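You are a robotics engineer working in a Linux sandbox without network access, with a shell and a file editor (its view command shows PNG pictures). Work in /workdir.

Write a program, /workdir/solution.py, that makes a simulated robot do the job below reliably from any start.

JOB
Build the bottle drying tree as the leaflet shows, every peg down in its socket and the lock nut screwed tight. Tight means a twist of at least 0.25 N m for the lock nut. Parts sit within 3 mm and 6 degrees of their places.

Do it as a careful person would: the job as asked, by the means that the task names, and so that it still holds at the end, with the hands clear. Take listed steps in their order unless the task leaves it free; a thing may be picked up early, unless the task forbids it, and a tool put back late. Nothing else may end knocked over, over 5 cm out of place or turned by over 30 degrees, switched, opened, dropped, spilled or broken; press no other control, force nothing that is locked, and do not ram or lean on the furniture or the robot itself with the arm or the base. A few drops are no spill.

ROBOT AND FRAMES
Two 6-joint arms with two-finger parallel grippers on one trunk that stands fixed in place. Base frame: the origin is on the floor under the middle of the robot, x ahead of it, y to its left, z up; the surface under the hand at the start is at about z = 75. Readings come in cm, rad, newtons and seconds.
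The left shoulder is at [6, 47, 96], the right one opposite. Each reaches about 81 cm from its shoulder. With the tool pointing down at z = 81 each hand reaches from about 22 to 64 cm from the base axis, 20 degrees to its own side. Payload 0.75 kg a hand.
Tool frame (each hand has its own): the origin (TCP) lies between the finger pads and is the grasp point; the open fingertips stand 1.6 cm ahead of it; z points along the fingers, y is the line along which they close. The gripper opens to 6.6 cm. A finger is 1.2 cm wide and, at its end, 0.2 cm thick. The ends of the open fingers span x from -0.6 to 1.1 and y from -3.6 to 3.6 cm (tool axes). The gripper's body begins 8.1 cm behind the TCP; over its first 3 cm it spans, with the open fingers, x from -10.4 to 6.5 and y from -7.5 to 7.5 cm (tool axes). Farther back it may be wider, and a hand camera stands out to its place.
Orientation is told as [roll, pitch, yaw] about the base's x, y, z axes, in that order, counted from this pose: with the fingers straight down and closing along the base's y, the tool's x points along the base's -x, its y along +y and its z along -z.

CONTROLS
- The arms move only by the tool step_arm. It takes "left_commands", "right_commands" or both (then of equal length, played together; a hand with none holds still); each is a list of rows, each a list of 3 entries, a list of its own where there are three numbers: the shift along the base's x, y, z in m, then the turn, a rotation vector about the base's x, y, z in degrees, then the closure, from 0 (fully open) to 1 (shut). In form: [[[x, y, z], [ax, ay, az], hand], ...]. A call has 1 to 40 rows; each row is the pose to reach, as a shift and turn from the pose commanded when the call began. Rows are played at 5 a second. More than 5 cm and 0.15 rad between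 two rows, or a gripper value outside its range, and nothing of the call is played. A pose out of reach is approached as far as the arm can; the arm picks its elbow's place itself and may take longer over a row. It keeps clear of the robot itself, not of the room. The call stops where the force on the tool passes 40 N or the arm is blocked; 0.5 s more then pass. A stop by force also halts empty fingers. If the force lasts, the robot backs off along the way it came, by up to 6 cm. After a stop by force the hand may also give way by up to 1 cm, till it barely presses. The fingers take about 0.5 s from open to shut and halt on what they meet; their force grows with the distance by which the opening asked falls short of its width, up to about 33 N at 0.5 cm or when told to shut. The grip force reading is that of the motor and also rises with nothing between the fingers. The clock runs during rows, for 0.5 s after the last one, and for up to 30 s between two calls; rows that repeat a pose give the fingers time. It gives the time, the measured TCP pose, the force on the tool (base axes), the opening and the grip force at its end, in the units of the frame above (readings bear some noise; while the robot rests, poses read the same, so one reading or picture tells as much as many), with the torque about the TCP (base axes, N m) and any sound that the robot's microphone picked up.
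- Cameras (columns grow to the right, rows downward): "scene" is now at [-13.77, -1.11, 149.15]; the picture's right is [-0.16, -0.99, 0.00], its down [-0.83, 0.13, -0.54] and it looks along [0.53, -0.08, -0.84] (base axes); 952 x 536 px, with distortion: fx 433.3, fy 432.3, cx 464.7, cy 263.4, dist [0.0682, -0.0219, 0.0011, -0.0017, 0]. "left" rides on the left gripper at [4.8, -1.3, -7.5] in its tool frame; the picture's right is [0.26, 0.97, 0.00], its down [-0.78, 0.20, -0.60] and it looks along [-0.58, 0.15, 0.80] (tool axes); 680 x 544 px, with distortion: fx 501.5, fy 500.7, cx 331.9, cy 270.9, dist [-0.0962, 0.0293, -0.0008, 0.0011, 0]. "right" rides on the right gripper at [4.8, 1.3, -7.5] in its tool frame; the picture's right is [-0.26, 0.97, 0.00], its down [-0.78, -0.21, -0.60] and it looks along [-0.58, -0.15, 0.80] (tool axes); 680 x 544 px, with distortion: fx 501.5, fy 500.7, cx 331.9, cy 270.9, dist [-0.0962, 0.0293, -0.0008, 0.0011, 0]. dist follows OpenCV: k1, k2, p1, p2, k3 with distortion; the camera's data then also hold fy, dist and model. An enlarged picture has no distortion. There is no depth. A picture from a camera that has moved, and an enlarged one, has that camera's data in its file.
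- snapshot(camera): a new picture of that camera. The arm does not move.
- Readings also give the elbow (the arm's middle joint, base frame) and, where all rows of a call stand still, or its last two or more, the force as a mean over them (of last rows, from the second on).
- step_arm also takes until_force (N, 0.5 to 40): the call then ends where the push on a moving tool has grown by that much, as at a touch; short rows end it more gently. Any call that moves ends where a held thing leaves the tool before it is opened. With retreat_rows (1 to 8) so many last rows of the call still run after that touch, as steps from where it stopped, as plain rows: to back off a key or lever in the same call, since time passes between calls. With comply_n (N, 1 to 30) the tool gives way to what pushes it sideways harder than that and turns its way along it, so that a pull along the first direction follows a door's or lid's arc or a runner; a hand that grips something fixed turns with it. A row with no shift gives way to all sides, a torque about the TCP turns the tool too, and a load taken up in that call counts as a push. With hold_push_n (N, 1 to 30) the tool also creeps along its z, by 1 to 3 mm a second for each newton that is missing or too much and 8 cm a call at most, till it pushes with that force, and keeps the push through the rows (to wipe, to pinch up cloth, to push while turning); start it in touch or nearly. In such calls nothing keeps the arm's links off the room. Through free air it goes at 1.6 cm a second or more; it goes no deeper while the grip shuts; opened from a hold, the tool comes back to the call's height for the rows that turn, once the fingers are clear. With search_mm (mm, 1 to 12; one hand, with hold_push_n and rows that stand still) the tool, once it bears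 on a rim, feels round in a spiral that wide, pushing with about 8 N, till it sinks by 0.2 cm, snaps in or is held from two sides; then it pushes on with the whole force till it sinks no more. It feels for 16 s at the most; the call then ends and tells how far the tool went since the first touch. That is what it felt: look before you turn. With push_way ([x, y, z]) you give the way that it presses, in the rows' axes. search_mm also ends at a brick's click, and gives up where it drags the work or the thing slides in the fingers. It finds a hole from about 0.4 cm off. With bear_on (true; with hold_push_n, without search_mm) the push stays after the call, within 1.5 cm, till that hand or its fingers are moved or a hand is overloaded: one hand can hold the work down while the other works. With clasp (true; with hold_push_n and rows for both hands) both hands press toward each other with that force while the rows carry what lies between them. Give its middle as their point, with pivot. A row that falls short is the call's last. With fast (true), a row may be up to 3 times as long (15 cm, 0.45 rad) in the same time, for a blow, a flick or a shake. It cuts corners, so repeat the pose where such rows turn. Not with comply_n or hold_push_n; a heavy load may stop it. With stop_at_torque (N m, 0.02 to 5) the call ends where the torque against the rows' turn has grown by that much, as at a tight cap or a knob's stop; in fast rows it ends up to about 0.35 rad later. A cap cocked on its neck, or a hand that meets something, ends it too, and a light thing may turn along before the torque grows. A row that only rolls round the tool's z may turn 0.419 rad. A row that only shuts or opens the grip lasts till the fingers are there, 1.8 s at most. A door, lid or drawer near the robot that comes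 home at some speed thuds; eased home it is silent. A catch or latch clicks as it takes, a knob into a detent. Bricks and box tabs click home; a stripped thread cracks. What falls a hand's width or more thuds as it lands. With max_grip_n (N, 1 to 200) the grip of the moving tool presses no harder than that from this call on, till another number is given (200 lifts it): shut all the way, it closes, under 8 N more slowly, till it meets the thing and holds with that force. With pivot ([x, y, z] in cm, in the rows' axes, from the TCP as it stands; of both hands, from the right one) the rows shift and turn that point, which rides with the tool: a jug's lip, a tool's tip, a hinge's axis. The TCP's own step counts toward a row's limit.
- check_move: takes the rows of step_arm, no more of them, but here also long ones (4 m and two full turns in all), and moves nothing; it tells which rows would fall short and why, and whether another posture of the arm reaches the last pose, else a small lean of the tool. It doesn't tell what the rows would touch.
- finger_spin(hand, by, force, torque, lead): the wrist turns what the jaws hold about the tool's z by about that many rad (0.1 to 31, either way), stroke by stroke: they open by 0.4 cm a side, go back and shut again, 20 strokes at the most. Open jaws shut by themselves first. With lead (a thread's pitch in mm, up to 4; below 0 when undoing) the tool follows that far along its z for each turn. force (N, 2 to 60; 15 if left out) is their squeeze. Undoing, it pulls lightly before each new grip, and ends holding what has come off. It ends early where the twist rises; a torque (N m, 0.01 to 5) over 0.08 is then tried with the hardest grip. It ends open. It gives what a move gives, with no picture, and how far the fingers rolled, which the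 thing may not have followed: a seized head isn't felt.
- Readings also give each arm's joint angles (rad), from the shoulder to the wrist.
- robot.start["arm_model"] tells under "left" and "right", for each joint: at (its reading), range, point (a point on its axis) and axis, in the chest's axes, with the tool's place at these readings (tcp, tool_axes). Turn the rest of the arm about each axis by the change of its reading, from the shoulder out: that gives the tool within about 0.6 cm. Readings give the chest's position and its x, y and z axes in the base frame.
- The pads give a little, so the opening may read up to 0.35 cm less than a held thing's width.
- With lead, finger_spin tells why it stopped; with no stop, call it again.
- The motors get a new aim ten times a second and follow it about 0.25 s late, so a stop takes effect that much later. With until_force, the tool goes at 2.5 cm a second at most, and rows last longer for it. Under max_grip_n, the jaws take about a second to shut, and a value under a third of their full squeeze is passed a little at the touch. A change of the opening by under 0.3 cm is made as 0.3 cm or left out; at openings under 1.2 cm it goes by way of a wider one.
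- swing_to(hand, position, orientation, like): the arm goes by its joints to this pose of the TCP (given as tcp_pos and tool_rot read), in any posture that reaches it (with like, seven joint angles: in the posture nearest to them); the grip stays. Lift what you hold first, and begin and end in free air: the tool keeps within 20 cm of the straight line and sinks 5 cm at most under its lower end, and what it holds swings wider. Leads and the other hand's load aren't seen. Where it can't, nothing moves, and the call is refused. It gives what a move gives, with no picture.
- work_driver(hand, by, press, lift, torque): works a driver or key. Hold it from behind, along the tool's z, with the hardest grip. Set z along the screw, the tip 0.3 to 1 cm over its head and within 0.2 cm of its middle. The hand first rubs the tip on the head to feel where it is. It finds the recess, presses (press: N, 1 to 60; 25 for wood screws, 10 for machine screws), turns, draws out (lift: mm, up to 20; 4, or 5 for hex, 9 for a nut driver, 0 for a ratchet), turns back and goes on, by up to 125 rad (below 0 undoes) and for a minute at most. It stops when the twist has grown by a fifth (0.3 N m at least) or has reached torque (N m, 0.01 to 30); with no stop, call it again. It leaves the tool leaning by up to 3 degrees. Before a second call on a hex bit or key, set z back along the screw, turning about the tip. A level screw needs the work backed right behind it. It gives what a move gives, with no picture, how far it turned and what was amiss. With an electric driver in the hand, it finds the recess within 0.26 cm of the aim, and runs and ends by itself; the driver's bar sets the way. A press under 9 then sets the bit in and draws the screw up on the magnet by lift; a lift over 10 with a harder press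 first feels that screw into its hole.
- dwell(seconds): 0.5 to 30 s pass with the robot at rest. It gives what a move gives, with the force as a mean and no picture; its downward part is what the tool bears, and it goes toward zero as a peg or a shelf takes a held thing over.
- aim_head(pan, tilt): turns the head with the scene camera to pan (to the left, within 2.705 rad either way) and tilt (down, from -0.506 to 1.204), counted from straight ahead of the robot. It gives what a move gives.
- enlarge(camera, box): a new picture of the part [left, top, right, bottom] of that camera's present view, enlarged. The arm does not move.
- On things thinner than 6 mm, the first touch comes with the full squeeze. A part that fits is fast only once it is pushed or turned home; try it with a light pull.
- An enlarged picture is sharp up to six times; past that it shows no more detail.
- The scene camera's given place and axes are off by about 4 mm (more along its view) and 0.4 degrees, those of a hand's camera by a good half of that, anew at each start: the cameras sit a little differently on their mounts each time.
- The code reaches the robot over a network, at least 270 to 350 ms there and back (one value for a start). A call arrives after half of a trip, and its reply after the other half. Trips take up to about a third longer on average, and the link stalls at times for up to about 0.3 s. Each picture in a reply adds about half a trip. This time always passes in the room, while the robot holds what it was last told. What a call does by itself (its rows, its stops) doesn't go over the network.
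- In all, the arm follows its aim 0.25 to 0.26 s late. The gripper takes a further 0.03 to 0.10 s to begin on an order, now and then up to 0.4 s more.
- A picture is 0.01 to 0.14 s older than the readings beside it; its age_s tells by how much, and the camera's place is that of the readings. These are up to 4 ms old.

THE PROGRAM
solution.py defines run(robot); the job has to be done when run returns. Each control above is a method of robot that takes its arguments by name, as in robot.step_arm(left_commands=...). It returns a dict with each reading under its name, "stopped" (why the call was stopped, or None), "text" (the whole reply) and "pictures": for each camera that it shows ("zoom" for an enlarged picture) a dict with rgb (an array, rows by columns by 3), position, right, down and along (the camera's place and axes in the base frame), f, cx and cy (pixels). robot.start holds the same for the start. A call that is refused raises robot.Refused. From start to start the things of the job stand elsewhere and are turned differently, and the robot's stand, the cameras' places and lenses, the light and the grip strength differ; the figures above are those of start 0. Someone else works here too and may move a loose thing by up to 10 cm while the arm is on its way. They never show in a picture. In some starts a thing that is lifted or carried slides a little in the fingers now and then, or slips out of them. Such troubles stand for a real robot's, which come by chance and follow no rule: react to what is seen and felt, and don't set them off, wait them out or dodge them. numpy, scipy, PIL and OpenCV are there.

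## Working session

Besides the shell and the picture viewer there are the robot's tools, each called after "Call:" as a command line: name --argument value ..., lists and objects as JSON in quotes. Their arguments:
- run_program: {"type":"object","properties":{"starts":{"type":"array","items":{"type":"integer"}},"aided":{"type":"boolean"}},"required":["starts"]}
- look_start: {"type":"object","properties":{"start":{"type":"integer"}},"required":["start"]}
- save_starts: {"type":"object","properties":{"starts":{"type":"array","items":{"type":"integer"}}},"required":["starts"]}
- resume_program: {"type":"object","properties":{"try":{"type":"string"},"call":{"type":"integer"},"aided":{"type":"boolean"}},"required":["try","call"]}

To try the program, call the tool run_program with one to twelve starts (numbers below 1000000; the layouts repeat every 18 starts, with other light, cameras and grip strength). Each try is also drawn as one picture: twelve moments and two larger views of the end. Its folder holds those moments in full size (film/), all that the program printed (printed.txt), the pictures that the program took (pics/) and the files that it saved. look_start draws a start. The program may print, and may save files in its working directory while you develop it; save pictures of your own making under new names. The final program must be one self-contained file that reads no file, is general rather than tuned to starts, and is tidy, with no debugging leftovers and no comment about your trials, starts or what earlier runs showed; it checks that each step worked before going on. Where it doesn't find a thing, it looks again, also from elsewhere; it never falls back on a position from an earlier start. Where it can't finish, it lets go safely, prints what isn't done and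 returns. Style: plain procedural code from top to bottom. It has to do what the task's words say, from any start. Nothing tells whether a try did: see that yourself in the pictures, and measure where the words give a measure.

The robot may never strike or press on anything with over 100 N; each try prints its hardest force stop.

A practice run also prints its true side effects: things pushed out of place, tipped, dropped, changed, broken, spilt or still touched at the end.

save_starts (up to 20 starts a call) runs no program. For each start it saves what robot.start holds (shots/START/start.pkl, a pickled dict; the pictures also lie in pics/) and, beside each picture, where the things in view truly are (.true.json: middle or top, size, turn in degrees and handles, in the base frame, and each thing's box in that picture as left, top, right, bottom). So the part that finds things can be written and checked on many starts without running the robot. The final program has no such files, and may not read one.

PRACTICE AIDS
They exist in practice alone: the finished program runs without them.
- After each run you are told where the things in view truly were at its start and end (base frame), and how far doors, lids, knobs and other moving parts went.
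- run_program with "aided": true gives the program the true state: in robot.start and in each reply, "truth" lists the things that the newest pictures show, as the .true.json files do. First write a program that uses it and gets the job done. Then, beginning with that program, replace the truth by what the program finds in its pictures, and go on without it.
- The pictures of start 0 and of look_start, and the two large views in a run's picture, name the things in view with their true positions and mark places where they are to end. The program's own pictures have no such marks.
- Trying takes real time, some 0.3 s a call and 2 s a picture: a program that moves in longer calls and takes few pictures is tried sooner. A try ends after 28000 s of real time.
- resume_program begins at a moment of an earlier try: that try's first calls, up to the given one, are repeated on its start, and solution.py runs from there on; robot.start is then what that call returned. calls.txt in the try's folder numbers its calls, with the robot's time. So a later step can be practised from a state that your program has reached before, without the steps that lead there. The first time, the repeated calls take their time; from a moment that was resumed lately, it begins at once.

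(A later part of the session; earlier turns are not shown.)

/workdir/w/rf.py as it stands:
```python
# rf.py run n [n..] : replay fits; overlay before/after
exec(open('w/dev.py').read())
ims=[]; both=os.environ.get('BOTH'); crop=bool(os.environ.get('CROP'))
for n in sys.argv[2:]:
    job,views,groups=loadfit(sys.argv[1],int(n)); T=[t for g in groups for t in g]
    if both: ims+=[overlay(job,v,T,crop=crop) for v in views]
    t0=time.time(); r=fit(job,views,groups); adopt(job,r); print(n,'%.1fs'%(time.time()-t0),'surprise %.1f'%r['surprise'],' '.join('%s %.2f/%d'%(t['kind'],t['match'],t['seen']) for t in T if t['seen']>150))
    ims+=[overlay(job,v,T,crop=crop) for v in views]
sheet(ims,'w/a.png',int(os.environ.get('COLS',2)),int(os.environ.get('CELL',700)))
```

```bash
cd /workdir && cat w/e11.py | head -120; for s in 0 1 3 5 6 9 10 12 13; do echo "== $s"; grep -E "TURN_BASE" -B3 runs/021_start$s/log.txt | grep -E "fit|TURN" | cut -c1-190 | tail -2; done
```

```text
def rel(job,part):
    P=inv(pose_of(job,job['base']))@pose_of(job,part); return np.r_[P[:3,3],np.array([*P[:2,2],wrap(heading(P[:3,0]),np.pi/2)])/DEG]
def exp_ring(job):
    arm=job['arms']['right']; kind='ring'; H=SIZE['post_h']; rng=np.random.default_rng(START)
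    part,grip,yaw=plan_sleeve(job,arm,kind); watch(job,job['arms']['left'],on_post(job,SIZE['stud_h'],0)[:3,3]); pick(job,arm,part,grip,OPENING,3)
    for n in range(15):
        v='DEF'[n%3]
        if n%3==0: off=frame(np.r_[rng.normal(size=2)*0.06,0],rot(Z*rng.uniform(-7,7)*DEG))
        travel(job,arm,tool_for(job,arm,part,on_post(job,SIZE['stud_h']+1.2,yaw)))
        loosen(job,part,doubt([.1,.1,.2],[1,1,3])); loosen(job,job['base'],doubt([.1,.1,.01],[.02,.02,2])); look_at_held(job,arm,part)
        pads=pads_on(job,arm,part)
        hover(job,arm,part,on_post(job,H+0.7,yaw)@off); point=(inv(pose_of(job,arm))@pose_of(job,part))[:3,3]
        Q=lambda h,t=0: backward('right',tool_for(job,arm,part,on_post(job,h,yaw)@off@spin(Z*t*DEG)))
        P=lambda h,t,f: Q(h,t)+give('right',Q(h,t),-f*Z,point)
        res=[]; t=0
        if v=='E':
            for t in (0,3,-3,6,-6,9,-9):
                if t: glide(job,arm,[Q(H+0.4,t),Q(H+0.8,t),Q(H+0.8,t),Q(H+0.65,t),Q(H+0.5,t)],free=False)
                glide(job,arm,[Q(H+0.3,t),Q(H+0.1,t),P(H,t,2),P(H,t,4),P(H,t,6),P(H,t,8)],free=False)
                res.append(rel(job,part)[:3]-H*Z)
                if res[-1][2]<-0.55: break
        else:
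            glide(job,arm,[Q(H+0.3),Q(H+0.1),P(H,0,2)],free=False); res.append(rel(job,part)[:3]-H*Z)
            set_grip(job,arm,0,max_grip_n=3 if v=='D' else 7); g=job['reply']['right_gripper_force']
            glide(job,arm,[P(H,0,f) for f in (3,4,5,6,7,8,9,10)],free=False); res.append(rel(job,part)[:3]-H*Z)
            set_grip(job,arm,0,max_grip_n=200)
            glide(job,arm,[P(H-0.6,0,f) for f in (8,10)],free=False); res.append(rel(job,part)[:3]-H*Z); t=g
        log('TRIAL',v,off[:2,3],'%.0f'%(rotvec(off)[2]/DEG),'OK' if res[-1][2]<(-0.55 if v=='E' else -1.3) else 'FAIL',t,*res[-3:],'tray %.1f'%(heading(pose_of(job,job['base'])[:3,0])/DEG),'pads',pads[:3,3])
        go(job,arm,frame((H+1.8-rel(job,part)[2])*Z)@pose_of(job,arm),free=False)
def exp_tray(job):
    arm=job['arms']['right']; base=job['base']
    watch(job,job['arms']['left'],on_post(job,10,0)[:3,3],34)
    for force in (None,4,6,8):
        mid=heading(pose_of(job,base)[:3,3]-shoulder('right')); tool=lambda a,B=pose_of(job,base)[:3,3]: frame(B)@grip_at(22.5,mid+a*DEG,35*DEG)
        set_grip(job,arm,2.6); travel(job,arm,tool(-45)@frame(-2*Z)); go(job,arm,tool(-45)); settle(job,arm,tool(-45),0.1,PAD,3); set_grip(job,arm,0); z0=pose_of(job,arm)[2,3]
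        q=backward('right',tool(-45))
        for f in ([2,4,6,8,10,12,14] if force is None else [force]):
            glide(job,arm,[q+give('right',q,f*Z,PAD)]*2,free=False); log('LIFT',f,pose_of(job,arm)[:3,3]-tool(-45)[:3,3],job['reply']['right_force'])
            if pose_of(job,arm)[2,3]>z0+0.25: break
        path=[backward('right',tool(a)) for a in np.linspace(-45,45,24)]
        glide(job,arm,[q+give('right',q,f*Z,PAD) for q in path],free=False); status(job,arm,tool(45),'carried')
        glide(job,arm,[path[-1]+give('right',path[-1],g*Z,PAD) for g in (f/2,0,-1)],free=False); set_grip(job,arm,2.6); go(job,arm,pose_of(job,arm)@frame(-3*Z))
        y0=heading(pose_of(job,base)[:3,0]); attach(job,base,job['board'],pose_of(job,base)@spin(Z*90*DEG),doubt([.5,.5,.02],[.1,.1,5]))
        find_turn(job,look(job,'left'),range(-40,41,5)); observe(job,['left','scene'],on_post(job,10,0)[:3,3],15); log('TRAY',pose_of(job,base)[:3,3],'%.1f'%(wrap(heading(pose_of(job,base)[:3,0])-y0)/DEG),base['match'])
def exp_nut(job):
    base=job['base']; S=SIZE['stud_h']; nut=[t for t in job['things'] if t['kind']=='nut'][0]
    for h in SIDE: travel(job,job['arms'][h],rest_pose(h))
    arm,grip,tilt=plan_nut(job,nut); hand=arm['hand']; first,last=stroke_range(job,surroundings(job,arm),S-0.3,tilt); log('PLAN nut',hand,tilt/DEG,first/DEG,last/DEG)
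    pick(job,arm,nut,grip,OPENING,4)
    az=heading(-(inv(pose_of(job,nut))@pose_of(job,arm))[:3,0]); yaw=first-az-heading(pose_of(job,base)[:3,0]); span=first-last
    travel(job,arm,tool_for(job,arm,nut,on_post(job,S+1.5,yaw)))
    watch(job,job['arms']['left' if hand=='right' else 'right'],on_post(job,S,0)[:3,3],32)
    look_at_held(job,arm,nut); hover(job,arm,nut,on_post(job,S+0.4,yaw)); look_at_held(job,arm,nut); hover(job,arm,nut,on_post(job,S+0.3,yaw))
    checkpoint(job,'nut_over'); point=(inv(pose_of(job,arm))@pose_of(job,nut))[:3,3]
    Q=lambda h,a=0: backward(hand,tool_for(job,arm,nut,on_post(job,h,yaw-a)))
    press(job,arm,[Q(S)]*10,-6*Z,point); log('NUT down',rel(job,nut)); look_at_held(job,arm,nut); log('NUT seen',rel(job,nut))
    h=rel(job,nut)[2]
    glide(job,arm,[Q(h,a)+give(hand,Q(h,a),-5*Z,point) for a in np.linspace(0,span,24)],free=False)
    log('NUT turned',rel(job,nut)); look_at_held(job,arm,nut); log('NUT seen',rel(job,nut)); h=rel(job,nut)[2]
    glide(job,arm,[Q(h,span)]*2,free=False)
    set_grip(job,arm,NUT_OPENING); attach(job,nut,base,on_post(job,h,0),doubt([0.05,0.05,0.2],[2,2,0.1]))
    for n in range(26):
        tool=lambda a: backward(hand,nut_tool(job,h,a,tilt))
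        glide(job,arm,[tool(a) for a in np.linspace(last,first,18)])
        y0=heading(pose_of(job,base)[:3,0])
        loosen(job,nut,doubt([0.03,0.03,0.2],[1.5,1.5,0.1])); loosen(job,base,doubt([0.1,0.1,0.01],[0.05,0.05,4])); ok=observe(job,['left','right']); h=rel(job,nut)[2]
        log('NUT',n,rel(job,nut),'%.2f'%nut['match'],'tray',pose_of(job,base)[:3,3],'%.1f'%(heading(pose_of(job,base)[:3,0])/DEG))
        if not ok or abs(heading(pose_of(job,base)[:3,0])-y0)>10*DEG: break
        settle(job,arm,nut_tool(job,h,first,tilt),0.15,PAD,tries=2); set_grip(job,arm,0)
        if arm['width']<3.8: break
        glide(job,arm,[tool(a)+give(hand,tool(a),-3*Z,PAD) for a in np.linspace(first,last,22)],free=False); status(job,arm,nut_tool(job,h,last,tilt),'stroke')
        set_grip(job,arm,NUT_OPENING)
    go(job,arm,pose_of(job,arm)@frame(-5*Z))
def run(robot):
    job=new_job(robot)
    try:
        survey(job); log('survey')
        calibrate(job,job['arms']['right']); travel(job,job['arms']['right'],rest_pose('right'))
        calibrate(job,job['arms']['left'])
        {0:exp_nut,6:exp_nut,2:exp_ring,4:exp_ring,3:exp_tray}[START](job)
    except Trouble as e: log('TROUBLE',e); print(e)
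== 0
[  261   420] fit 18 surprise 0.9 cam 0.02,0.03 0.01,0.01 | base 0.69/6149 d0.11,0.2 ring 0.69/231 d0.11,0.2 ring 0.94/478 red 0.26/2194 d0.11,0.2 red 0.87/1836 green 0.79/163 short 0.98/192
[  261   420] TURN_BASE base [ 47.31 -10.43  76.24] 36.5 cpu 2.6
== 1
[  215   389] fit 16 surprise 1.5 cam 0.03,0.04 0.01,0.02 | base 0.66/6101 d0.19,0.8 ring 0.98/271 ring 0.68/234 d0.19,0.8 red 0.28/2194 d0.19,0.8 green 0.79/664 short 0.97/152
[  215   389] TURN_BASE base [47.46 -4.74 76.18] 129.0 cpu 2.4
== 3
[  260   406] fit 18 surprise 0.7 cam 0.01,0.02 0.00,0.00 | base 0.67/6112 ring 0.72/192 ring 0.94/390 ring 0.89/195 red 0.24/2197 green 0.80/1390 short 0.94/190 short 0.95/188
[  260   406] TURN_BASE base [ 47.12 -15.08  76.18] 35.5 cpu 2.5
== 5
[  251   408] fit 18 surprise 1.3 cam 0.03,0.06 0.01,0.01 | base 0.67/6090 d0.11,0.7 ring 0.68/169 d0.11,0.7 red 0.27/2196 d0.11,0.7 red 0.85/1786
[  251   408] TURN_BASE base [47.7  -5.33 76.22] 40.3 cpu 2.4
== 6
[  302   518] fit 19 surprise 1.2 cam 0.02,0.01 0.01,0.00 | base 0.65/6114 d0.21,0.5 ring 0.96/787 ring 0.64/249 d0.21,0.5 red 0.84/1802 red 0.28/2164 d0.21,0.5 green 0.76/562 long 0.95/173 
[  302   518] TURN_BASE base [57.24 -5.74 76.16] 44.5 cpu 2.7
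== 9
[  266   418] fit 18 surprise 2.0 cam 0.04,0.05 0.01,0.00 | base 0.67/6068 d0.23,0.4 ring 0.94/450 ring 0.96/166 ring 0.78/173 d0.22,0.4 red 0.26/2201 d0.22,0.4 red 0.84/1850 green 0.81/505
[  266   418] TURN_BASE base [47.74 -0.12 76.35] 41.3 cpu 2.8
== 10
[  248   431] fit 19 surprise 1.4 cam 0.04,0.04 0.01,0.01 | base 0.67/6032 d0.07,1.8 ring 0.99/329 ring 0.73/227 d0.07,1.8 red 0.29/2166 d0.07,1.8 red 0.83/1842 green 0.91/1371
[  248   431] TURN_BASE base [46.81 -5.8  76.12] 39.1 cpu 2.6
== 12
[  265   422] fit 18 surprise 1.5 cam 0.02,0.04 0.01,0.00 | base 0.66/5979 d0.19,0.2 nut 0.89/151 ring 0.92/826 ring 0.64/229 d0.19,0.2 red 0.26/2211 d0.19,0.2 red 0.84/1863 green 0.78/888 s
[  265   422] TURN_BASE base [51.84  0.22 76.26] 44.6 cpu 2.8
== 13
[  261   454] fit 18 surprise 1.2 cam 0.04,0.06 0.00,0.00 | base 0.67/6060 nut 0.79/456 ring 0.65/231 d0.10,0.6 ring 0.96/483 red 0.25/2220 short 0.93/160 short 0.98/176
[  261   454] TURN_BASE base [47.18 -5.34 76.23] 39.1 cpu 2.2
```

```bash
cd /workdir && export OMP_NUM_THREADS=1 && python3 w/rf.py 021_start0 17 18 && grep -E "TRAY|LIFT|carried" runs/020_start3/log.txt | cut -c1-200; grep -E "set_grip" runs/020_start3/log.txt | cut -c1-170
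```

```text
17 0.5s surprise 1.4 base 0.83/3142 red 0.82/1045 red 0.82/638
18 0.7s surprise 0.9 base 0.69/6163 ring 0.69/228 ring 0.94/478 red 0.26/2194 red 0.87/1836 green 0.79/163 short 0.98/192 short 0.98/190
[   72   116] LIFT 2 [-0.11 -0.05  0.1 ] [2.2, 4.3, -4.1]
[   73   120] LIFT 4 [-0.14 -0.    0.11] [0.3, 0.3, -8.1]
[   75   124] LIFT 6 [-0.15  0.04  0.12] [-0.9, -1.5, -11.2]
[   76   127] LIFT 8 [-0.14  0.09  0.19] [-3.5, -4.1, -12.0]
[   78   131] LIFT 10 [-0.12  0.17  0.26] [0.3, 1.1, -10.5]
[   79   134] LIFT 12 [-0.07  0.24  0.33] [6.7, 7.4, -11.9]
[   85   148] carried right tcp [ 47.13 -15.3  100.01] miss [-0.1   0.29  0.93] [ 0.82 -0.49 -0.26] F [-17.2, -6.3, -7.2] M [0.26, -0.02, -0.29] w 0.89 lead [ -6 -13 -17   4  -5 -13] -+-++-
[   91   164] TRAY [ 47.09 -15.22  76.01] 90.3 0.8840244238805561
[  110   188] LIFT 4 [-0.07  0.09  0.69] [-10.0, -9.3, 0.5]
[  116   203] carried right tcp [ 47.06 -15.5   99.73] miss [0.01 0.12 0.64] [ 0.69 -0.24 -0.72] F [-15.5, -5.4, 0.1] M [0.06, -0.13, -0.27] w 0.89 lead [ -4  -1 -17   1   4 -14] -+-++-
[  122   223] TRAY [ 47.04 -15.19  76.02] 90.3 0.8807993001166631
[  138   242] LIFT 6 [-0.02  0.03  0.06] [-0.2, -0.1, -13.7]
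[  144   257] carried right tcp [ 47.02 -15.56  99.83] miss [0.04 0.03 0.74] [ 0.81 -0.21 -0.63] F [-14.8, -6.1, -3.7] M [0.19, -0.14, -0.32] w 0.89 lead [  0  -5 -11  -1  -3 -10] -+-++-
[  150   280] TRAY [ 47.05 -15.13  76.03] 88.4 0.8907634076163854
[  169   303] LIFT 8 [-0.11 -0.02  0.12] [2.9, 2.5, -9.1]
[  175   319] carried right tcp [ 47.08 -15.52  99.83] miss [0.08 0.   0.73] [ 0.36 -0.46 -0.51] F [-14.0, -6.7, -3.0] M [0.05, -0.16, -0.28] w 0.89 lead [ -1  -7 -12  10   2 -14] -+-++-
[  181   339] TRAY [ 47.08 -15.16  76.02] 88.6 0.8702633725892116
[   58    94] set_grip right tcp [ 27.99 -55.93 108.24]  F [3.0, -2.1, 0.8] M [-0.03, -0.14, 0.01] w 2.6 lead [ -2 -15  -9   0   3   1] ----++
[   70   111] set_grip right tcp [ 46.87 -15.12  99.15]  F [9.3, 9.1, 0.5] M [0.08, -0.13, 0.21] w 2.06 lead [  2 -41  -1  -2   3   4] +-+++-
[   89   155] set_grip right tcp [ 47.14 -15.29 100.02]  F [-1.6, -0.3, -0.4] M [-0.06, -0.08, -0.06] w 2.59 lead [ -4  11   7 -15  -3  -7] -++-+-
[   95   166] set_grip right tcp [ 47.   -17.07 102.71]  F [3.3, 1.5, -5.2] M [0.13, -0.18, -0.11] w 2.59 lead [  1 -40  -9  -3  -2   5] ----++
[  109   184] set_grip right tcp [ 46.62 -15.1   99.78]  F [3.6, 3.6, -0.6] M [-0.18, -0.15, 0.0] w 0.89 lead [  0 -30 -15   0   3   0] +---++
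[  120   212] set_grip right tcp [ 47.06 -15.48  99.75]  F [-2.1, -0.7, 0.3] M [-0.09, -0.06, -0.02] w 2.59 lead [ -3   7  -1  -8   2 -11] -++-+-
[  126   225] set_grip right tcp [ 47.04 -17.2  102.38]  F [3.1, 2.4, -5.4] M [0.13, -0.26, -0.16] w 2.59 lead [ -1 -42  -3   2  -4   1] ----++
[  136   237] set_grip right tcp [ 46.62 -15.09  99.12]  F [2.9, 4.2, 8.4] M [-0.07, 0.16, -0.04] w 2.08 lead [-2 -4  0 -8 -3  7] -++--+
[  148   268] set_grip right tcp [ 47.02 -15.54  99.86]  F [-1.7, -0.1, 0.5] M [-0.03, -0.07, -0.02] w 2.59 lead [  4   8   7 -11  -4  -9] +++-+-
[  154   282] set_grip right tcp [ 46.87 -17.3  102.28]  F [3.0, 2.5, -6.4] M [0.19, -0.2, -0.15] w 2.59 lead [ -5 -40 -10   4   6   0] ----++
[  168   300] set_grip right tcp [ 46.58 -15.01  99.2 ]  F [6.1, 4.5, 0.2] M [0.11, -0.16, 0.25] w 2.02 lead [  4 -41  -2  -3  -1   4] +-++-+
[  179   328] set_grip right tcp [ 47.09 -15.51  99.83]  F [-0.9, -0.8, 0.1] M [-0.05, -0.07, -0.01] w 2.59 lead [  3  10   6 -17   2  -1] -++-+-
```

View /workdir/w/a.png

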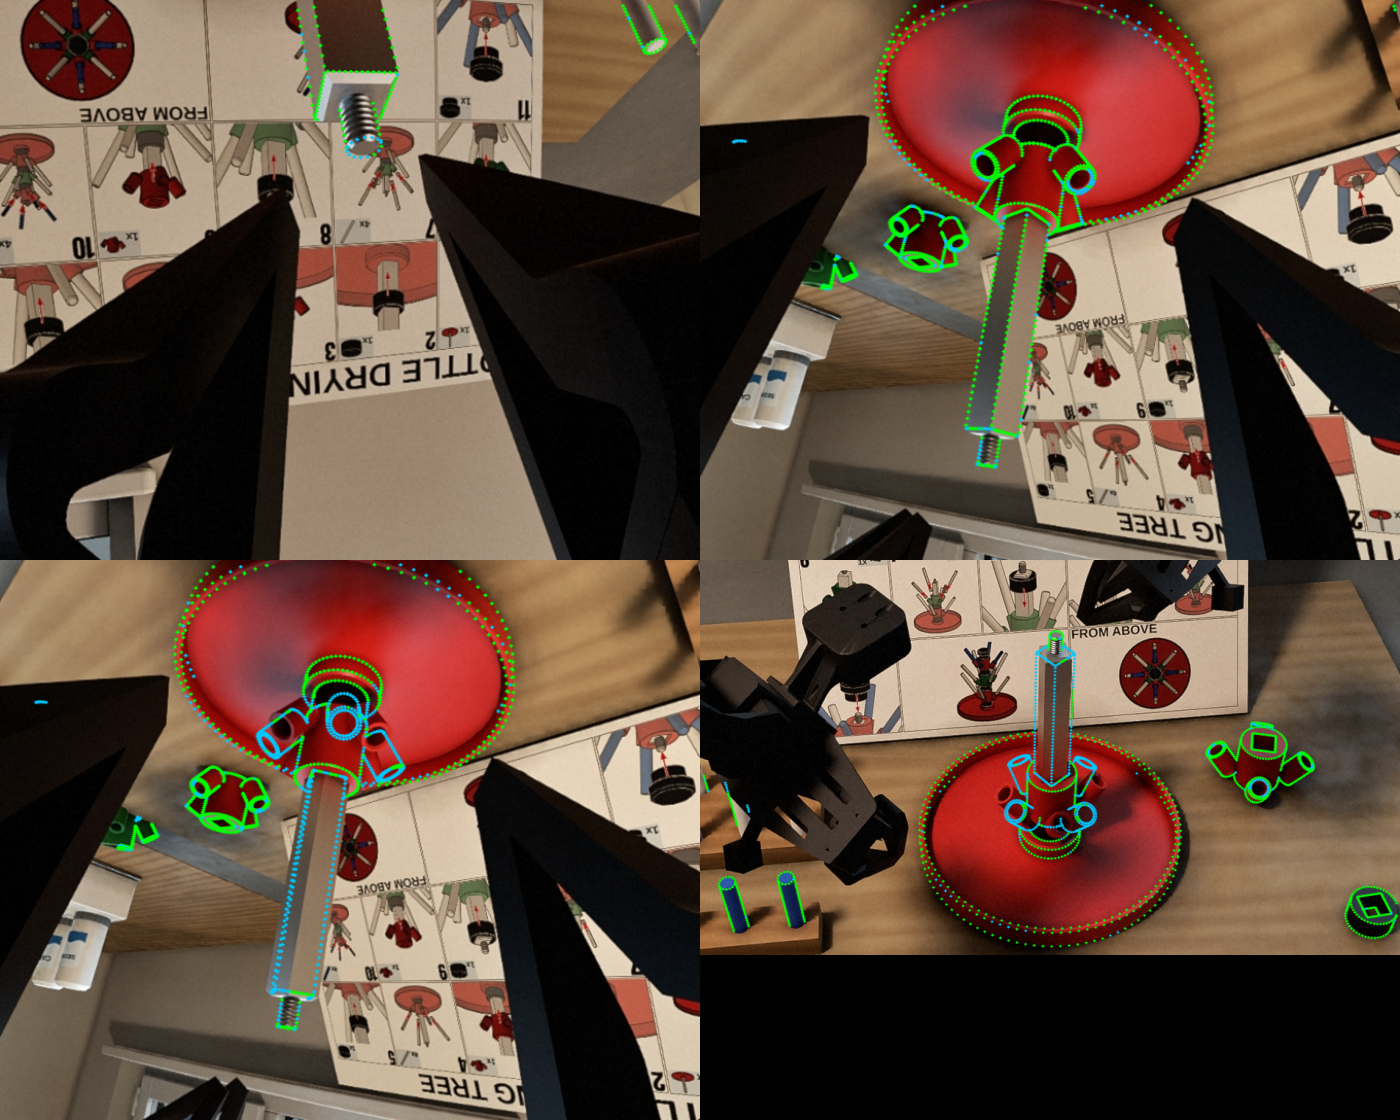

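```bash
cd /workdir && grep -E "NUT |stroke|set_grip" runs/020_start0/log.txt | tail -14 | cut -c1-200; echo; grep -E "NUT |stroke|set_grip" runs/020_start6/log.txt | tail -10 | cut -c1-200; grep -l -i "tray" runs/01[5-9]*/log.txt | head -20; grep -n "def exp_tray" -A22 w/e10.py w/e9.py w/e8.py | cut -c1-260 | head -60
```

```text
[  463   882] set_grip right tcp [ 55.37  -3.2  100.21]  F [-7.6, -11.6, -0.2] M [0.01, -0.07, 0.08] w 5.7 lead [  4  -5 -12  -2   4   4] ++--+-
[  468   892] NUT 20 [-0.03 -0.02 21.7  -0.07  0.33  0.  ] 0.70 tray [55.85 -3.29 76.19] -4.1
[  471   896] set_grip right tcp [ 55.85  -3.9  100.65]  F [-24.9, -12.6, 0.1] M [0.09, -0.1, -0.25] w 4.43 lead [ -3  -9 -12   7  -3   3] -+-++-
[  476   914] stroke right tcp [ 55.18  -2.81 100.5 ] miss [-0.12  0.33 -0.08] [-1.02  0.26  1.8 ] F [-16.7, -24.7, -0.6] M [0.24, -0.2, 1.19] w 4.43 lead [  0   8 -30  -1  22  23] ++--+-
[  478   916] set_grip right tcp [55.16 -2.89 99.84]  F [-12.5, -17.3, -2.2] M [0.14, -0.1, 0.23] w 5.72 lead [  0  -5 -23  -1  12  -5] ++--+-
[  483   927] NUT 21 [-0.05  0.01 21.65  0.08  0.6  -0.  ] 0.78 tray [55.64 -2.85 76.19] 1.0
[  489   935] set_grip right tcp [ 55.53  -3.47 100.43]  F [25.3, 14.0, 0.6] M [0.1, 0.23, 0.18] w 4.41 lead [  3 -45 -21   0   5   4] +-+--+
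[  495   951] stroke right tcp [ 55.06  -2.5  100.27] miss [-0.04  0.2  -0.28] [-1.15  0.3   1.17] F [-15.3, -25.5, -1.0] M [0.15, -0.01, 1.04] w 4.12 lead [  0  -3 -16   1  13  24] ++--+-
[  496   955] set_grip right tcp [55.08 -2.6  99.82]  F [3.7, 8.0, 4.0] M [-0.22, 0.06, -0.24] w 5.74 lead [  1 -18   1   0  -1   2] ++--+-
[  501   967] NUT 22 [-0.05  0.01 21.65  0.08  0.6  -0.  ] 0.30 tray [55.64 -2.85 76.19] 1.0
runs/015_start1/log.txt
runs/017_start2/log.txt
runs/017_start3/log.txt
runs/019_start2/log.txt
runs/019_start3/log.txt
runs/019_start4/log.txt
w/e9.py:7:def exp_tray(job):
w/e9.py-8-    b=job['base']; globals()['handles']=lambda job:(2.0,[7.0,9.0,11.0],np.arange(0,360,90))
w/e9.py-9-    move_tray(job,pose_of(job,b)[:2,3]+[-3,6],0); move_tray(job,pose_of(job,b)[:2,3],70*DEG); travel(job,job['arms']['right'],rest_pose('right'))
w/e9.py-10-def exp_nut(job):
w/e9.py-11-    arm=job['arms']['right']; base=job['base']; S=SIZE['stud_h']
w/e9.py-12-    watch(job,job['arms']['left'],on_post(job,S,0)[:3,3])
w/e9.py-13-    nut=[t for t in job['things'] if t['kind']=='nut'][0]; P=pose_of(job,nut); log('nut',P[:3,3])
w/e9.py-14-    mid=heading(pose_of(job,base)[:3,3]-shoulder('right'))-heading(pose_of(job,base)[:3,0]); tilt=45*DEG
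w/e9.py-15-    grip=grip_at(2.3,heading(P[:3,3]-shoulder('right'))-heading(P[:3,0]),tilt)
w/e9.py-16-    pick(job,arm,nut,grip,OPENING,4)
w/e9.py-17-    az=heading((inv(pose_of(job,nut))@pose_of(job,arm))[:3,2]); yaw=mid+45*DEG-az
w/e9.py-18-    travel(job,arm,tool_for(job,arm,nut,on_post(job,S+1.5,yaw)))
w/e9.py-19-    look_at_held(job,arm,nut); hover(job,arm,nut,on_post(job,S+0.4,yaw)); look_at_held(job,arm,nut); hover(job,arm,nut,on_post(job,S+0.3,yaw))
w/e9.py-20-    checkpoint(job,'nut_over')
w/e9.py-21-    go(job,arm,tool_for(job,arm,nut,on_post(job,S-0.9,yaw)),0.2,free=False); log('NUT down',rel(job,nut)); look_at_held(job,arm,nut); log('NUT seen',rel(job,nut))
w/e9.py-22-    h=rel(job,nut)[2]
w/e9.py-23-    glide(job,arm,[backward('right',tool_for(job,arm,nut,on_post(job,h-0.5,yaw-a*DEG))) for a in np.linspace(0,90,19)],free=False)
w/e9.py-24-    log('NUT turned',rel(job,nut)); look_at_held(job,arm,nut); log('NUT seen',rel(job,nut)); h=rel(job,nut)[2]
w/e9.py-25-    set_grip(job,arm,5.8); attach(job,nut,base,on_post(job,h,0),doubt([0.05,0.05,0.2],[2,2,0.1]))
w/e9.py-26-    for n in range(30):
w/e9.py-27-        mid=heading(pose_of(job,base)[:3,3]-shoulder('right'))-heading(pose_of(job,base)[:3,0])
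w/e9.py-28-        tool=lambda a,dz=0: on_post(job,h+dz,0)@grip_at(2.3,mid+a*DEG,tilt)
w/e9.py-29-        glide(job,arm,[backward('right',tool(a)) for a in np.linspace(-45,45,16)])
```

```bash
cd /workdir && grep -E "NUT |stroke" runs/020_start0/log.txt | tail -14 | cut -c1-200; echo; grep -n "def move_tray" -A32 -r old bak w/e*.py | cut -d: -f2- | cut -c1-230 | head -50; for r in 017_start2 017_start3 019_start3; do echo == $r; grep -i -B6 "tray" runs/$r/log.txt | cut -c1-190 | tail -22; done
```

```text
30:def move_tray(job, goal_xy, turn):
bak/src_b/60_pegs.py-31-    arm, base, width = job["arms"]["right"], job["base"], handles(job)[0]
bak/src_b/60_pegs.py-32-    rating, grip = plan_tray(job, arm, goal_xy, turn)

bak/src_b/60_pegs.py-34-        check(abs(turn) > 25 * DEG, "the base cannot be reached")
2, 3]) / 2, turn / 2)
bak/src_b/60_pegs.py-36-        return move_tray(job, goal_xy, turn / 2)
bak/src_b/60_pegs.py-37-    set_grip(job, arm, width + 1.6)
bak/src_b/60_pegs.py-38-    travel(job, arm, pose_of(job, base) @ grip @ frame(-4 * Z))
bak/src_b/60_pegs.py-39-    loosen(job, base, doubt([0.1, 0.1, 0.01], [0.05, 0.05, 1]))
bak/src_b/60_pegs.py-40-    check(observe(job, ["right"]), "the base is not where it was")
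bak/src_b/60_pegs.py-41-    go(job, arm, pose_of(job, base) @ grip)
bak/src_b/60_pegs.py-42-    settle(job, arm, pose_of(job, base) @ grip, 0.15, PAD, tries=3)
bak/src_b/60_pegs.py-43-    set_grip(job, arm, 0)
bak/src_b/60_pegs.py-44-    check(abs(arm["width"] + 0.1 - width) < 0.4, "the fingers have missed the base")
bak/src_b/60_pegs.py-45-    start = pose_of(job, base)
bak/src_b/60_pegs.py-46-    grip = inv(start) @ pose_of(job, arm)
2, 3]) / 0.6)) + 2)
bak/src_b/60_pegs.py-48-    path = [backward("right", pose @ grip) for pose in path]
bak/src_b/60_pegs.py-49-    glide(job, arm, [joints + give("right", joints, 3 * Z, PAD) for joints in path], free=False)
bak/src_b/60_pegs.py-50-    path = [forward("right", path[-1]) @ inv(grip)]
bak/src_b/60_pegs.py-51-    status(job, arm, path[-1] @ grip, 'carried')
bak/src_b/60_pegs.py-52-    end = pose_of(job, arm) @ inv(grip)
2], start[2, 3]], rot(Z * heading(end[:3, 0])))
bak/src_b/60_pegs.py-54-    set_grip(job, arm, width + 1.6)
bak/src_b/60_pegs.py-55-    attach(job, base, job["board"], end, doubt([0.5, 0.5, 0.02], [0.1, 0.1, 5]))
bak/src_b/60_pegs.py-56-    go(job, arm, pose_of(job, arm) @ frame(-4 * Z))
3, 3] + stack_top(job) * Z, 28)
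bak/src_b/60_pegs.py-58-    find_turn(job, look(job, "right"), range(-16, 17, 4))
3, 3] + 10 * Z, 15), "the base is not where it was put")
3, 3], 'yaw %.1f' % (heading(pose_of(job, base)[:3, 0]) / DEG), 'wanted', goal_xy, '%.1f' % (heading(path[-1][:3, 0]) / DEG))
bak/src_b/60_pegs.py-61-
bak/src_b/60_pegs.py-62-
== 017_start2
[  434   777] PEG IN [-0.   -0.02 -2.31] [ 2.   -0.49 57.26]
[  439   782] travel left tcp [42.66 12.61 95.11] miss [0.14 0.11 0.03] [ 0.02 -0.35 -0.11] F [12.1, -8.2, -1.8] M [0.06, 0.33, -0.19] w 3.04 lead [  2 -39   3  -3 -10   8] --++--
[  439   782] CHECKPOINT peg2 call 206
[  439   782] PLAN tray [57.16 -5.84 76.23] yaw -146 to [57.16 -5.84] turn 99 rating -20.0  0.0s
[  439   782] PLAN tray [57.16 -5.84 76.23] yaw -146 to [57.16 -5.84] turn 50 rating -0.8 az 34 tilt 40 0.0s
--
[  453   806] carried right tcp [57.26 -6.31 92.  ] miss [ 0.17 -0.07  0.01] [ 0.19  1.35 -1.89] F [-23.0, -11.7, -0.4] M [0.06, -0.32, -1.01] w 2.03 lead [ -1 -13  -5   8   1 -46] -+-++-
[  454   810] set_grip right tcp [57.19 -6.27 92.07]  F [-23.6, -12.3, -2.5] M [0.03, -0.3, -0.19] w 3.63 lead [ -1 -13  -4   4  -2  -4] -+-++-
[  457   813] go right tcp [56.87 -8.83 95.19] miss [-0.06  0.01  0.06] [ 0.08 -0.22  0.03] F [22.8, 13.4, -1.2] M [-0.01, -0.27, -0.21] w 3.63 lead [ -4 -50  -6   6   9   0] --+++-
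[  458   815] set_grip right tcp [56.74 -8.94 95.24]  F [4.4, 2.9, -4.8] M [-0.03, -0.32, -0.16] w 6.59 lead [ -2 -48  -8   2   1   1] --+++-
[  463   821] travel right tcp [ 43.15 -15.34  93.1 ] miss [ 0.09  0.04 -0.11] [ 0.03  0.24 -0.07] F [12.4, 9.9, -2.3] M [-0.18, 0.28, -0.04] w 6.59 lead [  3 -41   2  -2  -6   2] +-+--+
[  463   826] fit 37 surprise 3.5 cam 0.01,0.11 0.01,0.01 | base 0.87/5641 d0.13,3.1 long 1.00/199 long 0.77/450 d0.08,3.1 long 0.81/663 d0.24,3.1 long 0.57/449 d0.25,3.1 long 0.94/441 short
[  463   826] TRAY [57.23 -6.   76.23] yaw -100.9 wanted [57.16 -5.84] -95.9
[  463   826] PLAN tray [57.23 -6.   76.23] yaw -101 to [57.16 -5.84] turn 50 rating -0.9 az -11 tilt 45 0.0s
--
[  480   862] carried right tcp [56.95 -6.18 94.34] miss [ 0.2  -0.16 -0.05] [ 1.01  0.77 -1.3 ] F [10.4, 9.0, -6.7] M [0.13, -0.26, -0.49] w 2.18 lead [  2 -55   2  -5  -7 -23] --++--
[  481   868] set_grip right tcp [57.01 -6.25 94.41]  F [15.4, 11.3, -1.7] M [-0.13, 0.31, -0.05] w 3.58 lead [  1 -53   0  10  -5 -14] --++--
[  484   871] go right tcp [54.65 -7.89 97.22] miss [-0.13  0.12 -0.01] [ 0.16 -0.19  0.51] F [15.8, 13.7, -1.5] M [0.06, -0.14, -0.02] w 3.58 lead [ -1 -48  -6  -1  13   1] --+++-
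[  485   873] set_grip right tcp [54.49 -8.06 97.01]  F [8.6, 7.2, -3.5] M [-0.27, 0.25, 0.01] w 6.59 lead [  0 -47  -6  -4  -3   3] --+++-
[  489   877] travel right tcp [ 43.29 -15.33  93.34] miss [0.24 0.13 0.12] [ 0.19 -0.46 -0.03] F [12.0, 10.1, -1.9] M [-0.23, 0.28, -0.07] w 6.59 lead [  3 -41   3   6  -2  -4] +-+--+
[  489   882] fit 39 surprise 4.2 cam 0.02,0.19 0.00,0.00 | base 0.82/5303 d0.23,4.2 long 1.00/187 long 0.42/522 d0.34,4.2 long 0.20/693 d0.41,4.2 long 0.14/351 d0.25,4.2 long 0.91/488 short
[  489   882] TRAY [57.11 -6.09 76.24] yaw -56.8 wanted [57.16 -5.84] -51.3
== 017_start3
[   43    62] travel left tcp [ 35.15  -1.02 104.54] miss [ 0.03 -0.14  0.17] [-0.34 -0.23  0.15] F [-10.8, 19.3, -8.6] M [-0.14, -0.15, 0.03] w 6.6 lead [ 1 -8 -8  0 -2 -2] ++---+
[   43    65] fit 4 surprise 4.7 cam 1.21,3.49 | base 0.87/3052 d0.14,0.2 long 0.93/246 d0.18,0.1 long 0.86/169 d0.19,0.1 ring 0.84/163 ring 0.56/334 ring 0.09/246 green 0.76/525 d0.11,0.1 r
[   47    69] travel left tcp [ 42.96   6.25 100.82] miss [-0.06 -0.02  0.01] [0.06 0.03 0.03] F [15.7, -15.3, 2.9] M [0.28, 0.16, -0.07] w 6.6 lead [ -4 -46   1   4  -4  -4] --++--
[   47    71] fit 5 surprise 1.7 cam 0.12,0.31 | base 0.81/3074 long 0.83/161 ring 0.81/220 green 0.70/460 red 0.75/542 red 0.66/400
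[   52    75] travel left tcp [ 27.11  -6.96 100.82] miss [ 0.   -0.07  0.01] [ 0.05  0.04 -0.35] F [-5.1, 21.2, -6.5] M [-0.14, 0.06, -0.06] w 6.6 lead [  2 -11  -5  -5  -1   7] ++--++
[   52    77] fit 6 surprise 3.0 cam 0.21,0.27 | base 0.82/2993 long 0.95/280 long 0.82/226 ring 0.77/321 red 0.68/368
[   52    77] PLAN tray [ 47.26 -15.18  76.03] yaw 1 to [44.26 -9.18] turn 0 rating -0.5 az 91 tilt 55 0.1s
== 019_start3
[  112   177] set_grip right tcp [ 38.76 -21.87  90.71]  F [11.1, 7.0, -1.7] M [-0.15, 0.29, 0.13] w 6.6 lead [  4 -33  -3   1   0   5] +-+--+
[  112   184] fit 10 surprise 1.3 cam 0.03,0.03 0.01,0.01 | base 0.88/4978 d0.02,2.9 long 0.77/276 long 0.72/257 long 0.81/241 long 0.69/227 short 0.71/379 short 0.75/210 ring 1.00/448
[  112   184] TRAY [45.26 -8.98 76.12] yaw 23.9 wanted [44.88 -8.88] 28.3
[  112   184] PLAN tray [45.26 -8.98 76.12] yaw 24 to [44.88 -8.88] turn 30 rating -21.6 az 114 tilt 40 0.1s
[  112   184] PLAN tray [45.26 -8.98 76.12] yaw 24 to [45.07 -8.93] turn 15 rating -0.7 az 114 tilt 40 0.1s
--
[  128   206] carried right tcp [45.46 -9.34 87.71] miss [ 0.07 -0.1   0.01] [-0.61  0.64 -1.55] F [-19.1, -10.5, -0.4] M [0.21, -0.22, -0.84] w 2.05 lead [  5 -10 -20   7  10 -28] ++--+-
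[  130   209] set_grip right tcp [45.28 -9.17 87.8 ]  F [-2.9, -2.0, 1.3] M [-0.05, 0.23, 0.2] w 3.55 lead [  1 -12 -14   5   2   3] ++--+-
[  132   211] go right tcp [ 47.08 -11.16  91.12] miss [0.15 0.02 0.26] [ 0.21  0.13 -0.15] F [-2.8, -1.2, -7.1] M [0.16, -0.22, -0.23] w 3.55 lead [ -3 -55   3   1  -6  -4] ----++
[  138   216] travel right tcp [ 38.62 -21.94  90.72] miss [-0.04  0.02  0.1 ] [ 0.14 -0.4   0.43] F [12.3, 6.2, -2.1] M [-0.08, 0.32, 0.12] w 3.55 lead [  2 -33  -1  -2  -3   8] +-+--+
[  140   218] set_grip right tcp [ 38.56 -22.    90.69]  F [7.0, 2.8, -5.2] M [0.15, -0.28, -0.13] w 6.6 lead [  1 -32  -2   3  -5   2] +-+--+
[  140   225] fit 12 surprise 1.3 cam 0.01,0.01 0.01,0.01 | base 0.88/5039 d0.02,4.1 long 0.72/275 long 0.66/257 long 0.79/241 long 0.68/226 long 0.84/229 short 0.71/377 short 0.76/235 short
[  140   225] TRAY [45.17 -9.04 76.12] yaw 33.6 wanted [45.07 -8.93] 39.2
[  140   225] PLAN tray [45.17 -9.04 76.12] yaw 34 to [44.88 -8.88] turn 15 rating -0.8 az 124 tilt 40 0.1s
--
[  156   249] carried right tcp [45.43 -9.28 87.43] miss [ 0.16 -0.16  0.01] [-0.6   0.62 -1.65] F [-21.5, -12.8, 1.0] M [0.15, -0.19, -0.81] w 2.3 lead [  7  -6 -12   0   4 -30] ++--+-
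[  157   252] set_grip right tcp [45.23 -9.07 87.36]  F [-12.2, -6.9, 3.0] M [0.07, 0.08, 0.02] w 3.6 lead [  1  -8 -11   3   4  -1] ++--+-
[  160   256] go right tcp [ 47.22 -10.79  89.86] miss [ 0.05 -0.01 -0.55] [-0.28  0.3  -0.45] F [-24.2, -10.4, -1.2] M [0.07, -0.27, -0.19] w 3.6 lead [ -3 -10  -9   1   6   3] -+--++
[  166   263] travel right tcp [ 38.62 -21.84  90.81] miss [0.04 0.12 0.19] [ 0.05 -0.03  0.36] F [11.9, 5.9, -2.2] M [-0.05, 0.32, 0.13] w 3.6 lead [  1 -34   2  -2  -8   7] +-+--+
[  167   266] set_grip right tcp [ 38.64 -21.89  90.86]  F [5.8, 2.9, -3.7] M [0.18, -0.28, -0.11] w 6.6 lead [  0 -30  -2   4  -1  -1] +-+--+
[  167   272] fit 14 surprise 7.4 cam 0.02,0.03 0.01,0.00 | base 0.88/5046 d0.12,12.6 long 0.75/275 long 0.69/257 long 0.80/240 long 0.74/226 long 0.82/229 short 0.71/374 short 0.78/203 ring
[  167   272] TRAY [45.15 -9.12 76.13] yaw 34.7 wanted [44.88 -8.88] 49.0
```

```bash
cd /workdir && grep -E "PLAN|fit|REJ|TROUBLE|HUNT" runs/021_start8/log.txt | sed -n '1p;8,24p' | cut -c1-330; echo; grep -E -B4 -A8 "TROUBLE" runs/021_start5/log.txt | sed -n 1,14p | cut -c1-300; echo; grep -E -B6 -A1 "TROUBLE" runs/021_start10/log.txt | sed -n 1,8p | cut -c1-300;  grep -E -B6 -A1 "TROUBLE" runs/021_start9/log.txt | sed -n 1,8p | cut -c1-300
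```

```text
[    5    42] HUNT missing [] | base 0.93 [52.7 -5.9] leaflet 0.79 [66.3 -5.9] nut 0.85 [39.1 15.3] ring 0.97 [ 45.3 -22.1] ring 0.95 [ 42.5 -45.7] ring 0.88 [ 35.  -15.1] red 0.88 [ 36.9 -33.6] red 0.85 [ 56.5 -26.8] green 0.87 [ 56.2 -45.9] long rack 0.76 [56.9 21.9] short rack 0.76 [44.8 22. ] cpu 8.3
[   70   118] PLAN_SLEEVE ring [ 42.36 -45.11  76.14] az 86 tilt 55 down [-1.47  0.    5.56] cpu 0.7
[   80   130] fit 8 surprise 4.6 cam 0.07,0.18 | base 0.84/1521 d0.14,0.1 nut 0.79/202 d0.14,0.0 ring 0.88/274 d0.14,0.1 ring 0.03/773 d0.14,0.0 red 0.86/910 d0.16,0.1 red 0.83/491 d0.15,0.0 green 0.93/525 d0.25,0.3
[   80   131] fit 8 surprise 4.6 cam 0.07,0.18 | base 0.84/1521 d0.14,0.1 nut 0.79/202 d0.14,0.0 ring 0.88/274 d0.14,0.1 ring 0.02/771 d0.17,0.0 red 0.86/906 d0.16,0.1 red 0.83/491 d0.15,0.0 green 0.93/525 d0.25,0.3
[   80   131] fit 8 surprise 4.6 cam 0.07,0.18 | base 0.84/1521 d0.14,0.1 nut 0.79/202 d0.14,0.0 ring 0.88/274 d0.14,0.1 ring 0.02/771 d0.17,0.0 red 0.86/906 d0.16,0.1 red 0.82/491 d0.15,0.0 green 0.93/525 d0.25,0.3
[   80   131]   REJECTED
[   80   131] TROUBLE Trouble('the spacer ring is not where it was')
[   97   157] HUNT missing [] | base 0.93 [52.4 -5.4] leaflet 0.79 [66.  -5.3] nut 0.85 [38.7 15.8] ring 0.96 [ 45.1 -21.5] ring 0.97 [ 42.4 -45.1] ring 0.89 [ 34.7 -14.5] red 0.88 [ 36.7 -33.1] red 0.84 [ 56.3 -26.2] green 0.84 [ 56.2 -45.3] long rack 0.54 [56.5 22.5] short rack 0.74 [44.4 22.5] cpu 2.3
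[  108   166] PLAN_SLEEVE ring [ 42.35 -45.1   76.15] az 86 tilt 55 down [-1.44  0.    5.56] cpu 0.8
[  118   179] fit 10 surprise 6.1 cam 0.06,0.19 | base 0.83/1507 d0.16,0.2 nut 0.73/199 d0.15,0.0 ring 0.85/273 d0.16,0.0 ring 0.04/764 d0.17,0.0 red 0.89/891 d0.17,0.1 red 0.83/509 d0.17,0.0 green 0.93/534 d0.25,0.1
[  118   180] fit 10 surprise 6.1 cam 0.06,0.19 | base 0.83/1507 d0.16,0.2 nut 0.73/199 d0.14,0.0 ring 0.85/273 d0.16,0.0 ring 0.04/765 d0.16,0.0 red 0.89/891 d0.17,0.1 red 0.83/509 d0.17,0.0 green 0.93/534 d0.25,0.1
[  118   180] fit 10 surprise 6.1 cam 0.06,0.19 | base 0.83/1507 d0.16,0.2 nut 0.73/199 d0.14,0.0 ring 0.85/273 d0.16,0.0 ring 0.04/765 d0.16,0.0 red 0.90/886 d0.17,0.1 red 0.83/509 d0.17,0.0 green 0.93/534 d0.25,0.1
[  118   180]   REJECTED
[  118   180] TROUBLE Trouble('the spacer ring is not where it was')
[  134   206] HUNT missing [] | base 0.92 [52.4 -5.4] leaflet 0.79 [66.  -5.3] nut 0.86 [38.7 15.8] ring 0.97 [ 45.1 -21.5] ring 0.97 [ 42.3 -45.1] ring 0.89 [ 34.7 -14.5] red 0.88 [ 36.7 -33.1] red 0.84 [ 56.3 -26.2] green 0.85 [ 56.2 -45.3] long rack 0.48 [56.5 22.5] short rack 0.71 [44.4 22.5] cpu 2.2
[  145   216] PLAN_SLEEVE ring [ 42.35 -45.09  76.15] az 85 tilt 55 down [-1.44  0.    5.56] cpu 0.7
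[  155   228] fit 12 surprise 5.6 cam 0.05,0.20 | base 0.81/1505 d0.15,0.2 nut 0.72/201 d0.13,0.0 ring 0.90/274 d0.14,0.0 ring 0.04/764 d0.17,0.0 red 0.89/885 d0.16,0.0 red 0.82/502 d0.15,0.0 green 0.93/509 d0.23,0.1
[  155   228] fit 12 surprise 5.6 cam 0.05,0.20 | base 0.81/1505 d0.15,0.2 nut 0.73/201 d0.13,0.0 ring 0.90/274 d0.14,0.0 ring 0.04/764 d0.17,0.0 red 0.89/877 d0.16,0.0 red 0.83/504 d0.15,0.0 green 0.93/509 d0.24,0.1

[  145   258] fit 12 surprise 7.5 cam 0.14,0.20 0.01,0.06 0.07,0.05 | base 0.89/6144 d0.10,1.5 red 0.86/614
[  145   258] fit 12 surprise 7.5 cam 0.14,0.20 0.01,0.06 0.07,0.05 | base 0.89/6144 d0.10,1.5 red 0.86/614
[  145   259] fit 12 surprise 7.5 cam 0.14,0.20 0.01,0.06 0.07,0.05 | base 0.89/6144 d0.10,1.5 red 0.86/614
[  145   259]   REJECTED
[  145   259] TROUBLE Trouble('the spacer ring is not down on the stack')
[  145   259] STEP 1 True
[  155   265] travel left tcp [ 28.01  55.96 108.04] miss [ 0.01 -0.04  0.04] [-0.14  0.15 -0.07] F [8.3, 3.1, 4.3] M [0.17, -0.13, 0.05] w 6.6 lead [  0 -23   4  -1   0  -1] --+++-
[  163   273] travel right tcp [ 28.14 -55.92 108.12] miss [0.14 0.08 0.12] [ 0.2  -0.36  0.59] F [10.5, -3.3, 4.2] M [-0.25, -0.31, -0.06] w 4.92 lead [ -3 -22   1   0   6   0] --+++-
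[  163   283] find_lost 13 []
[  163   283] HUNT missing [] | base 0.88 [47.8 -5.3] leaflet 0.80 [61.3 -5.2] nut 0.81 [30.4  2.6] ring 0.90 [ 30.1 -38.4] ring 0.94 [ 29.4 -31.6] red 0.88 [ 39.4 -35.9] red 0.87 [ 52.9 -30.4] green 0.89 [ 49.7 -45.1] long rack 0.82 [51.9 22.6] short rack 0.72 [39.5 22.5] cpu 2.2
[  174   289] travel left tcp [ 37.66   5.22 108.04] miss [ 0.08 -0.09  0.04] [ 0.04 -0.19  0.13] F [-8.7, 11.4, -6.5] M [0.05, -0.03, 0.0] w 6.6 lead [ 2 -8 -9  4 -6 -3] ++---+
[  174   289] PLAN_SLEEVE red [ 39.43 -35.89  76.09] az -44 tilt 40 down [-2.45  3.14  8.8 ] cpu 0.1
[  175   290] set_grip right tcp [ 27.94 -55.9  108.09]  F [4.3, -3.3, -0.5] M [0.03, -0.13, 0.06] w 6.6 lead [ -4 -19  -2   4   1  -1] --+++-
--

[   76   150] set_grip right tcp [ 27.75 -56.05 107.94]  F [5.4, -2.1, 1.1] M [0.0, -0.22, 0.05] w 6.6 lead [  2 -20  -2  -2  -2   5] --+-++
[   81   156] travel right tcp [ 54.98 -41.6   82.15] miss [ 0.07 -0.    0.05] [-0.04 -0.12 -0.27] F [-15.3, -5.5, 3.3] M [-0.07, 0.24, -0.16] w 6.6 lead [  3  -8 -10  -5  -4   2] ++---+
[   81   159] fit 9 surprise 1.9 cam 0.11,0.09 | ring 0.09/765 d0.26,0.1 red 0.58/199 d0.15,0.2
[   81   159] fit 9 surprise 1.8 cam 0.06,0.11 | ring 0.09/766 d0.25,0.1 red 0.84/196 d0.11,0.1
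[   81   159] fit 9 surprise 1.1 cam 0.06,0.07 | ring 0.05/770 d0.23,0.1 red 0.83/189 d0.12,0.1
[   81   159]   REJECTED
[   81   159] TROUBLE Trouble('the spacer ring is not where it was')
[   81   159] STEP 1 True
[   72   121] set_grip right tcp [ 27.85 -55.94 107.93]  F [5.2, -1.7, 1.5] M [0.05, -0.11, 0.05] w 6.59 lead [ -4 -18  -2   0  -3   0] --+-++
[   80   128] travel right tcp [ 45.26 -36.87  80.97] miss [ 0.02 -0.12  0.31] [-0.15 -0.42  0.13] F [3.9, -1.7, 3.8] M [0.13, 0.09, 0.25] w 6.59 lead [ 5  3  2 11 -1 -5] ++++--
[   80   131] fit 8 surprise 6.2 cam 0.15,0.22 | base 0.84/1803 nut 0.81/254 ring 0.13/763 d0.35,0.2 ring 0.52/287 d0.12,0.1 ring 0.87/332 d0.10,0.1 red 0.86/659 d0.11,0.1 red 0.61/795 d0.10,0.1 green 0.95/363
[   80   132] fit 8 surprise 6.2 cam 0.15,0.22 | base 0.84/1803 nut 0.81/254 ring 0.13/763 d0.35,0.2 ring 0.52/287 d0.12,0.1 ring 0.88/332 d0.10,0.1 red 0.86/659 d0.11,0.1 red 0.61/795 d0.10,0.1 green 0.95/363
[   80   132] fit 8 surprise 6.3 cam 0.15,0.22 | base 0.84/1803 nut 0.81/254 ring 0.13/763 d0.35,0.2 ring 0.52/287 d0.12,0.1 ring 0.87/332 d0.10,0.1 red 0.86/659 d0.11,0.1 red 0.61/795 d0.10,0.1 green 0.95/363
[   80   132]   REJECTED
[   80   132] TROUBLE Trouble('the spacer ring is not where it was')
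[   80   132] STEP 1 True
```

```bash
cd /workdir && export OMP_NUM_THREADS=1 && COLS=3 CELL=560 python3 w/rf.py 021_start5 12
```

```text
12 0.6s surprise 7.5 base 0.89/6144 red 0.86/614
```

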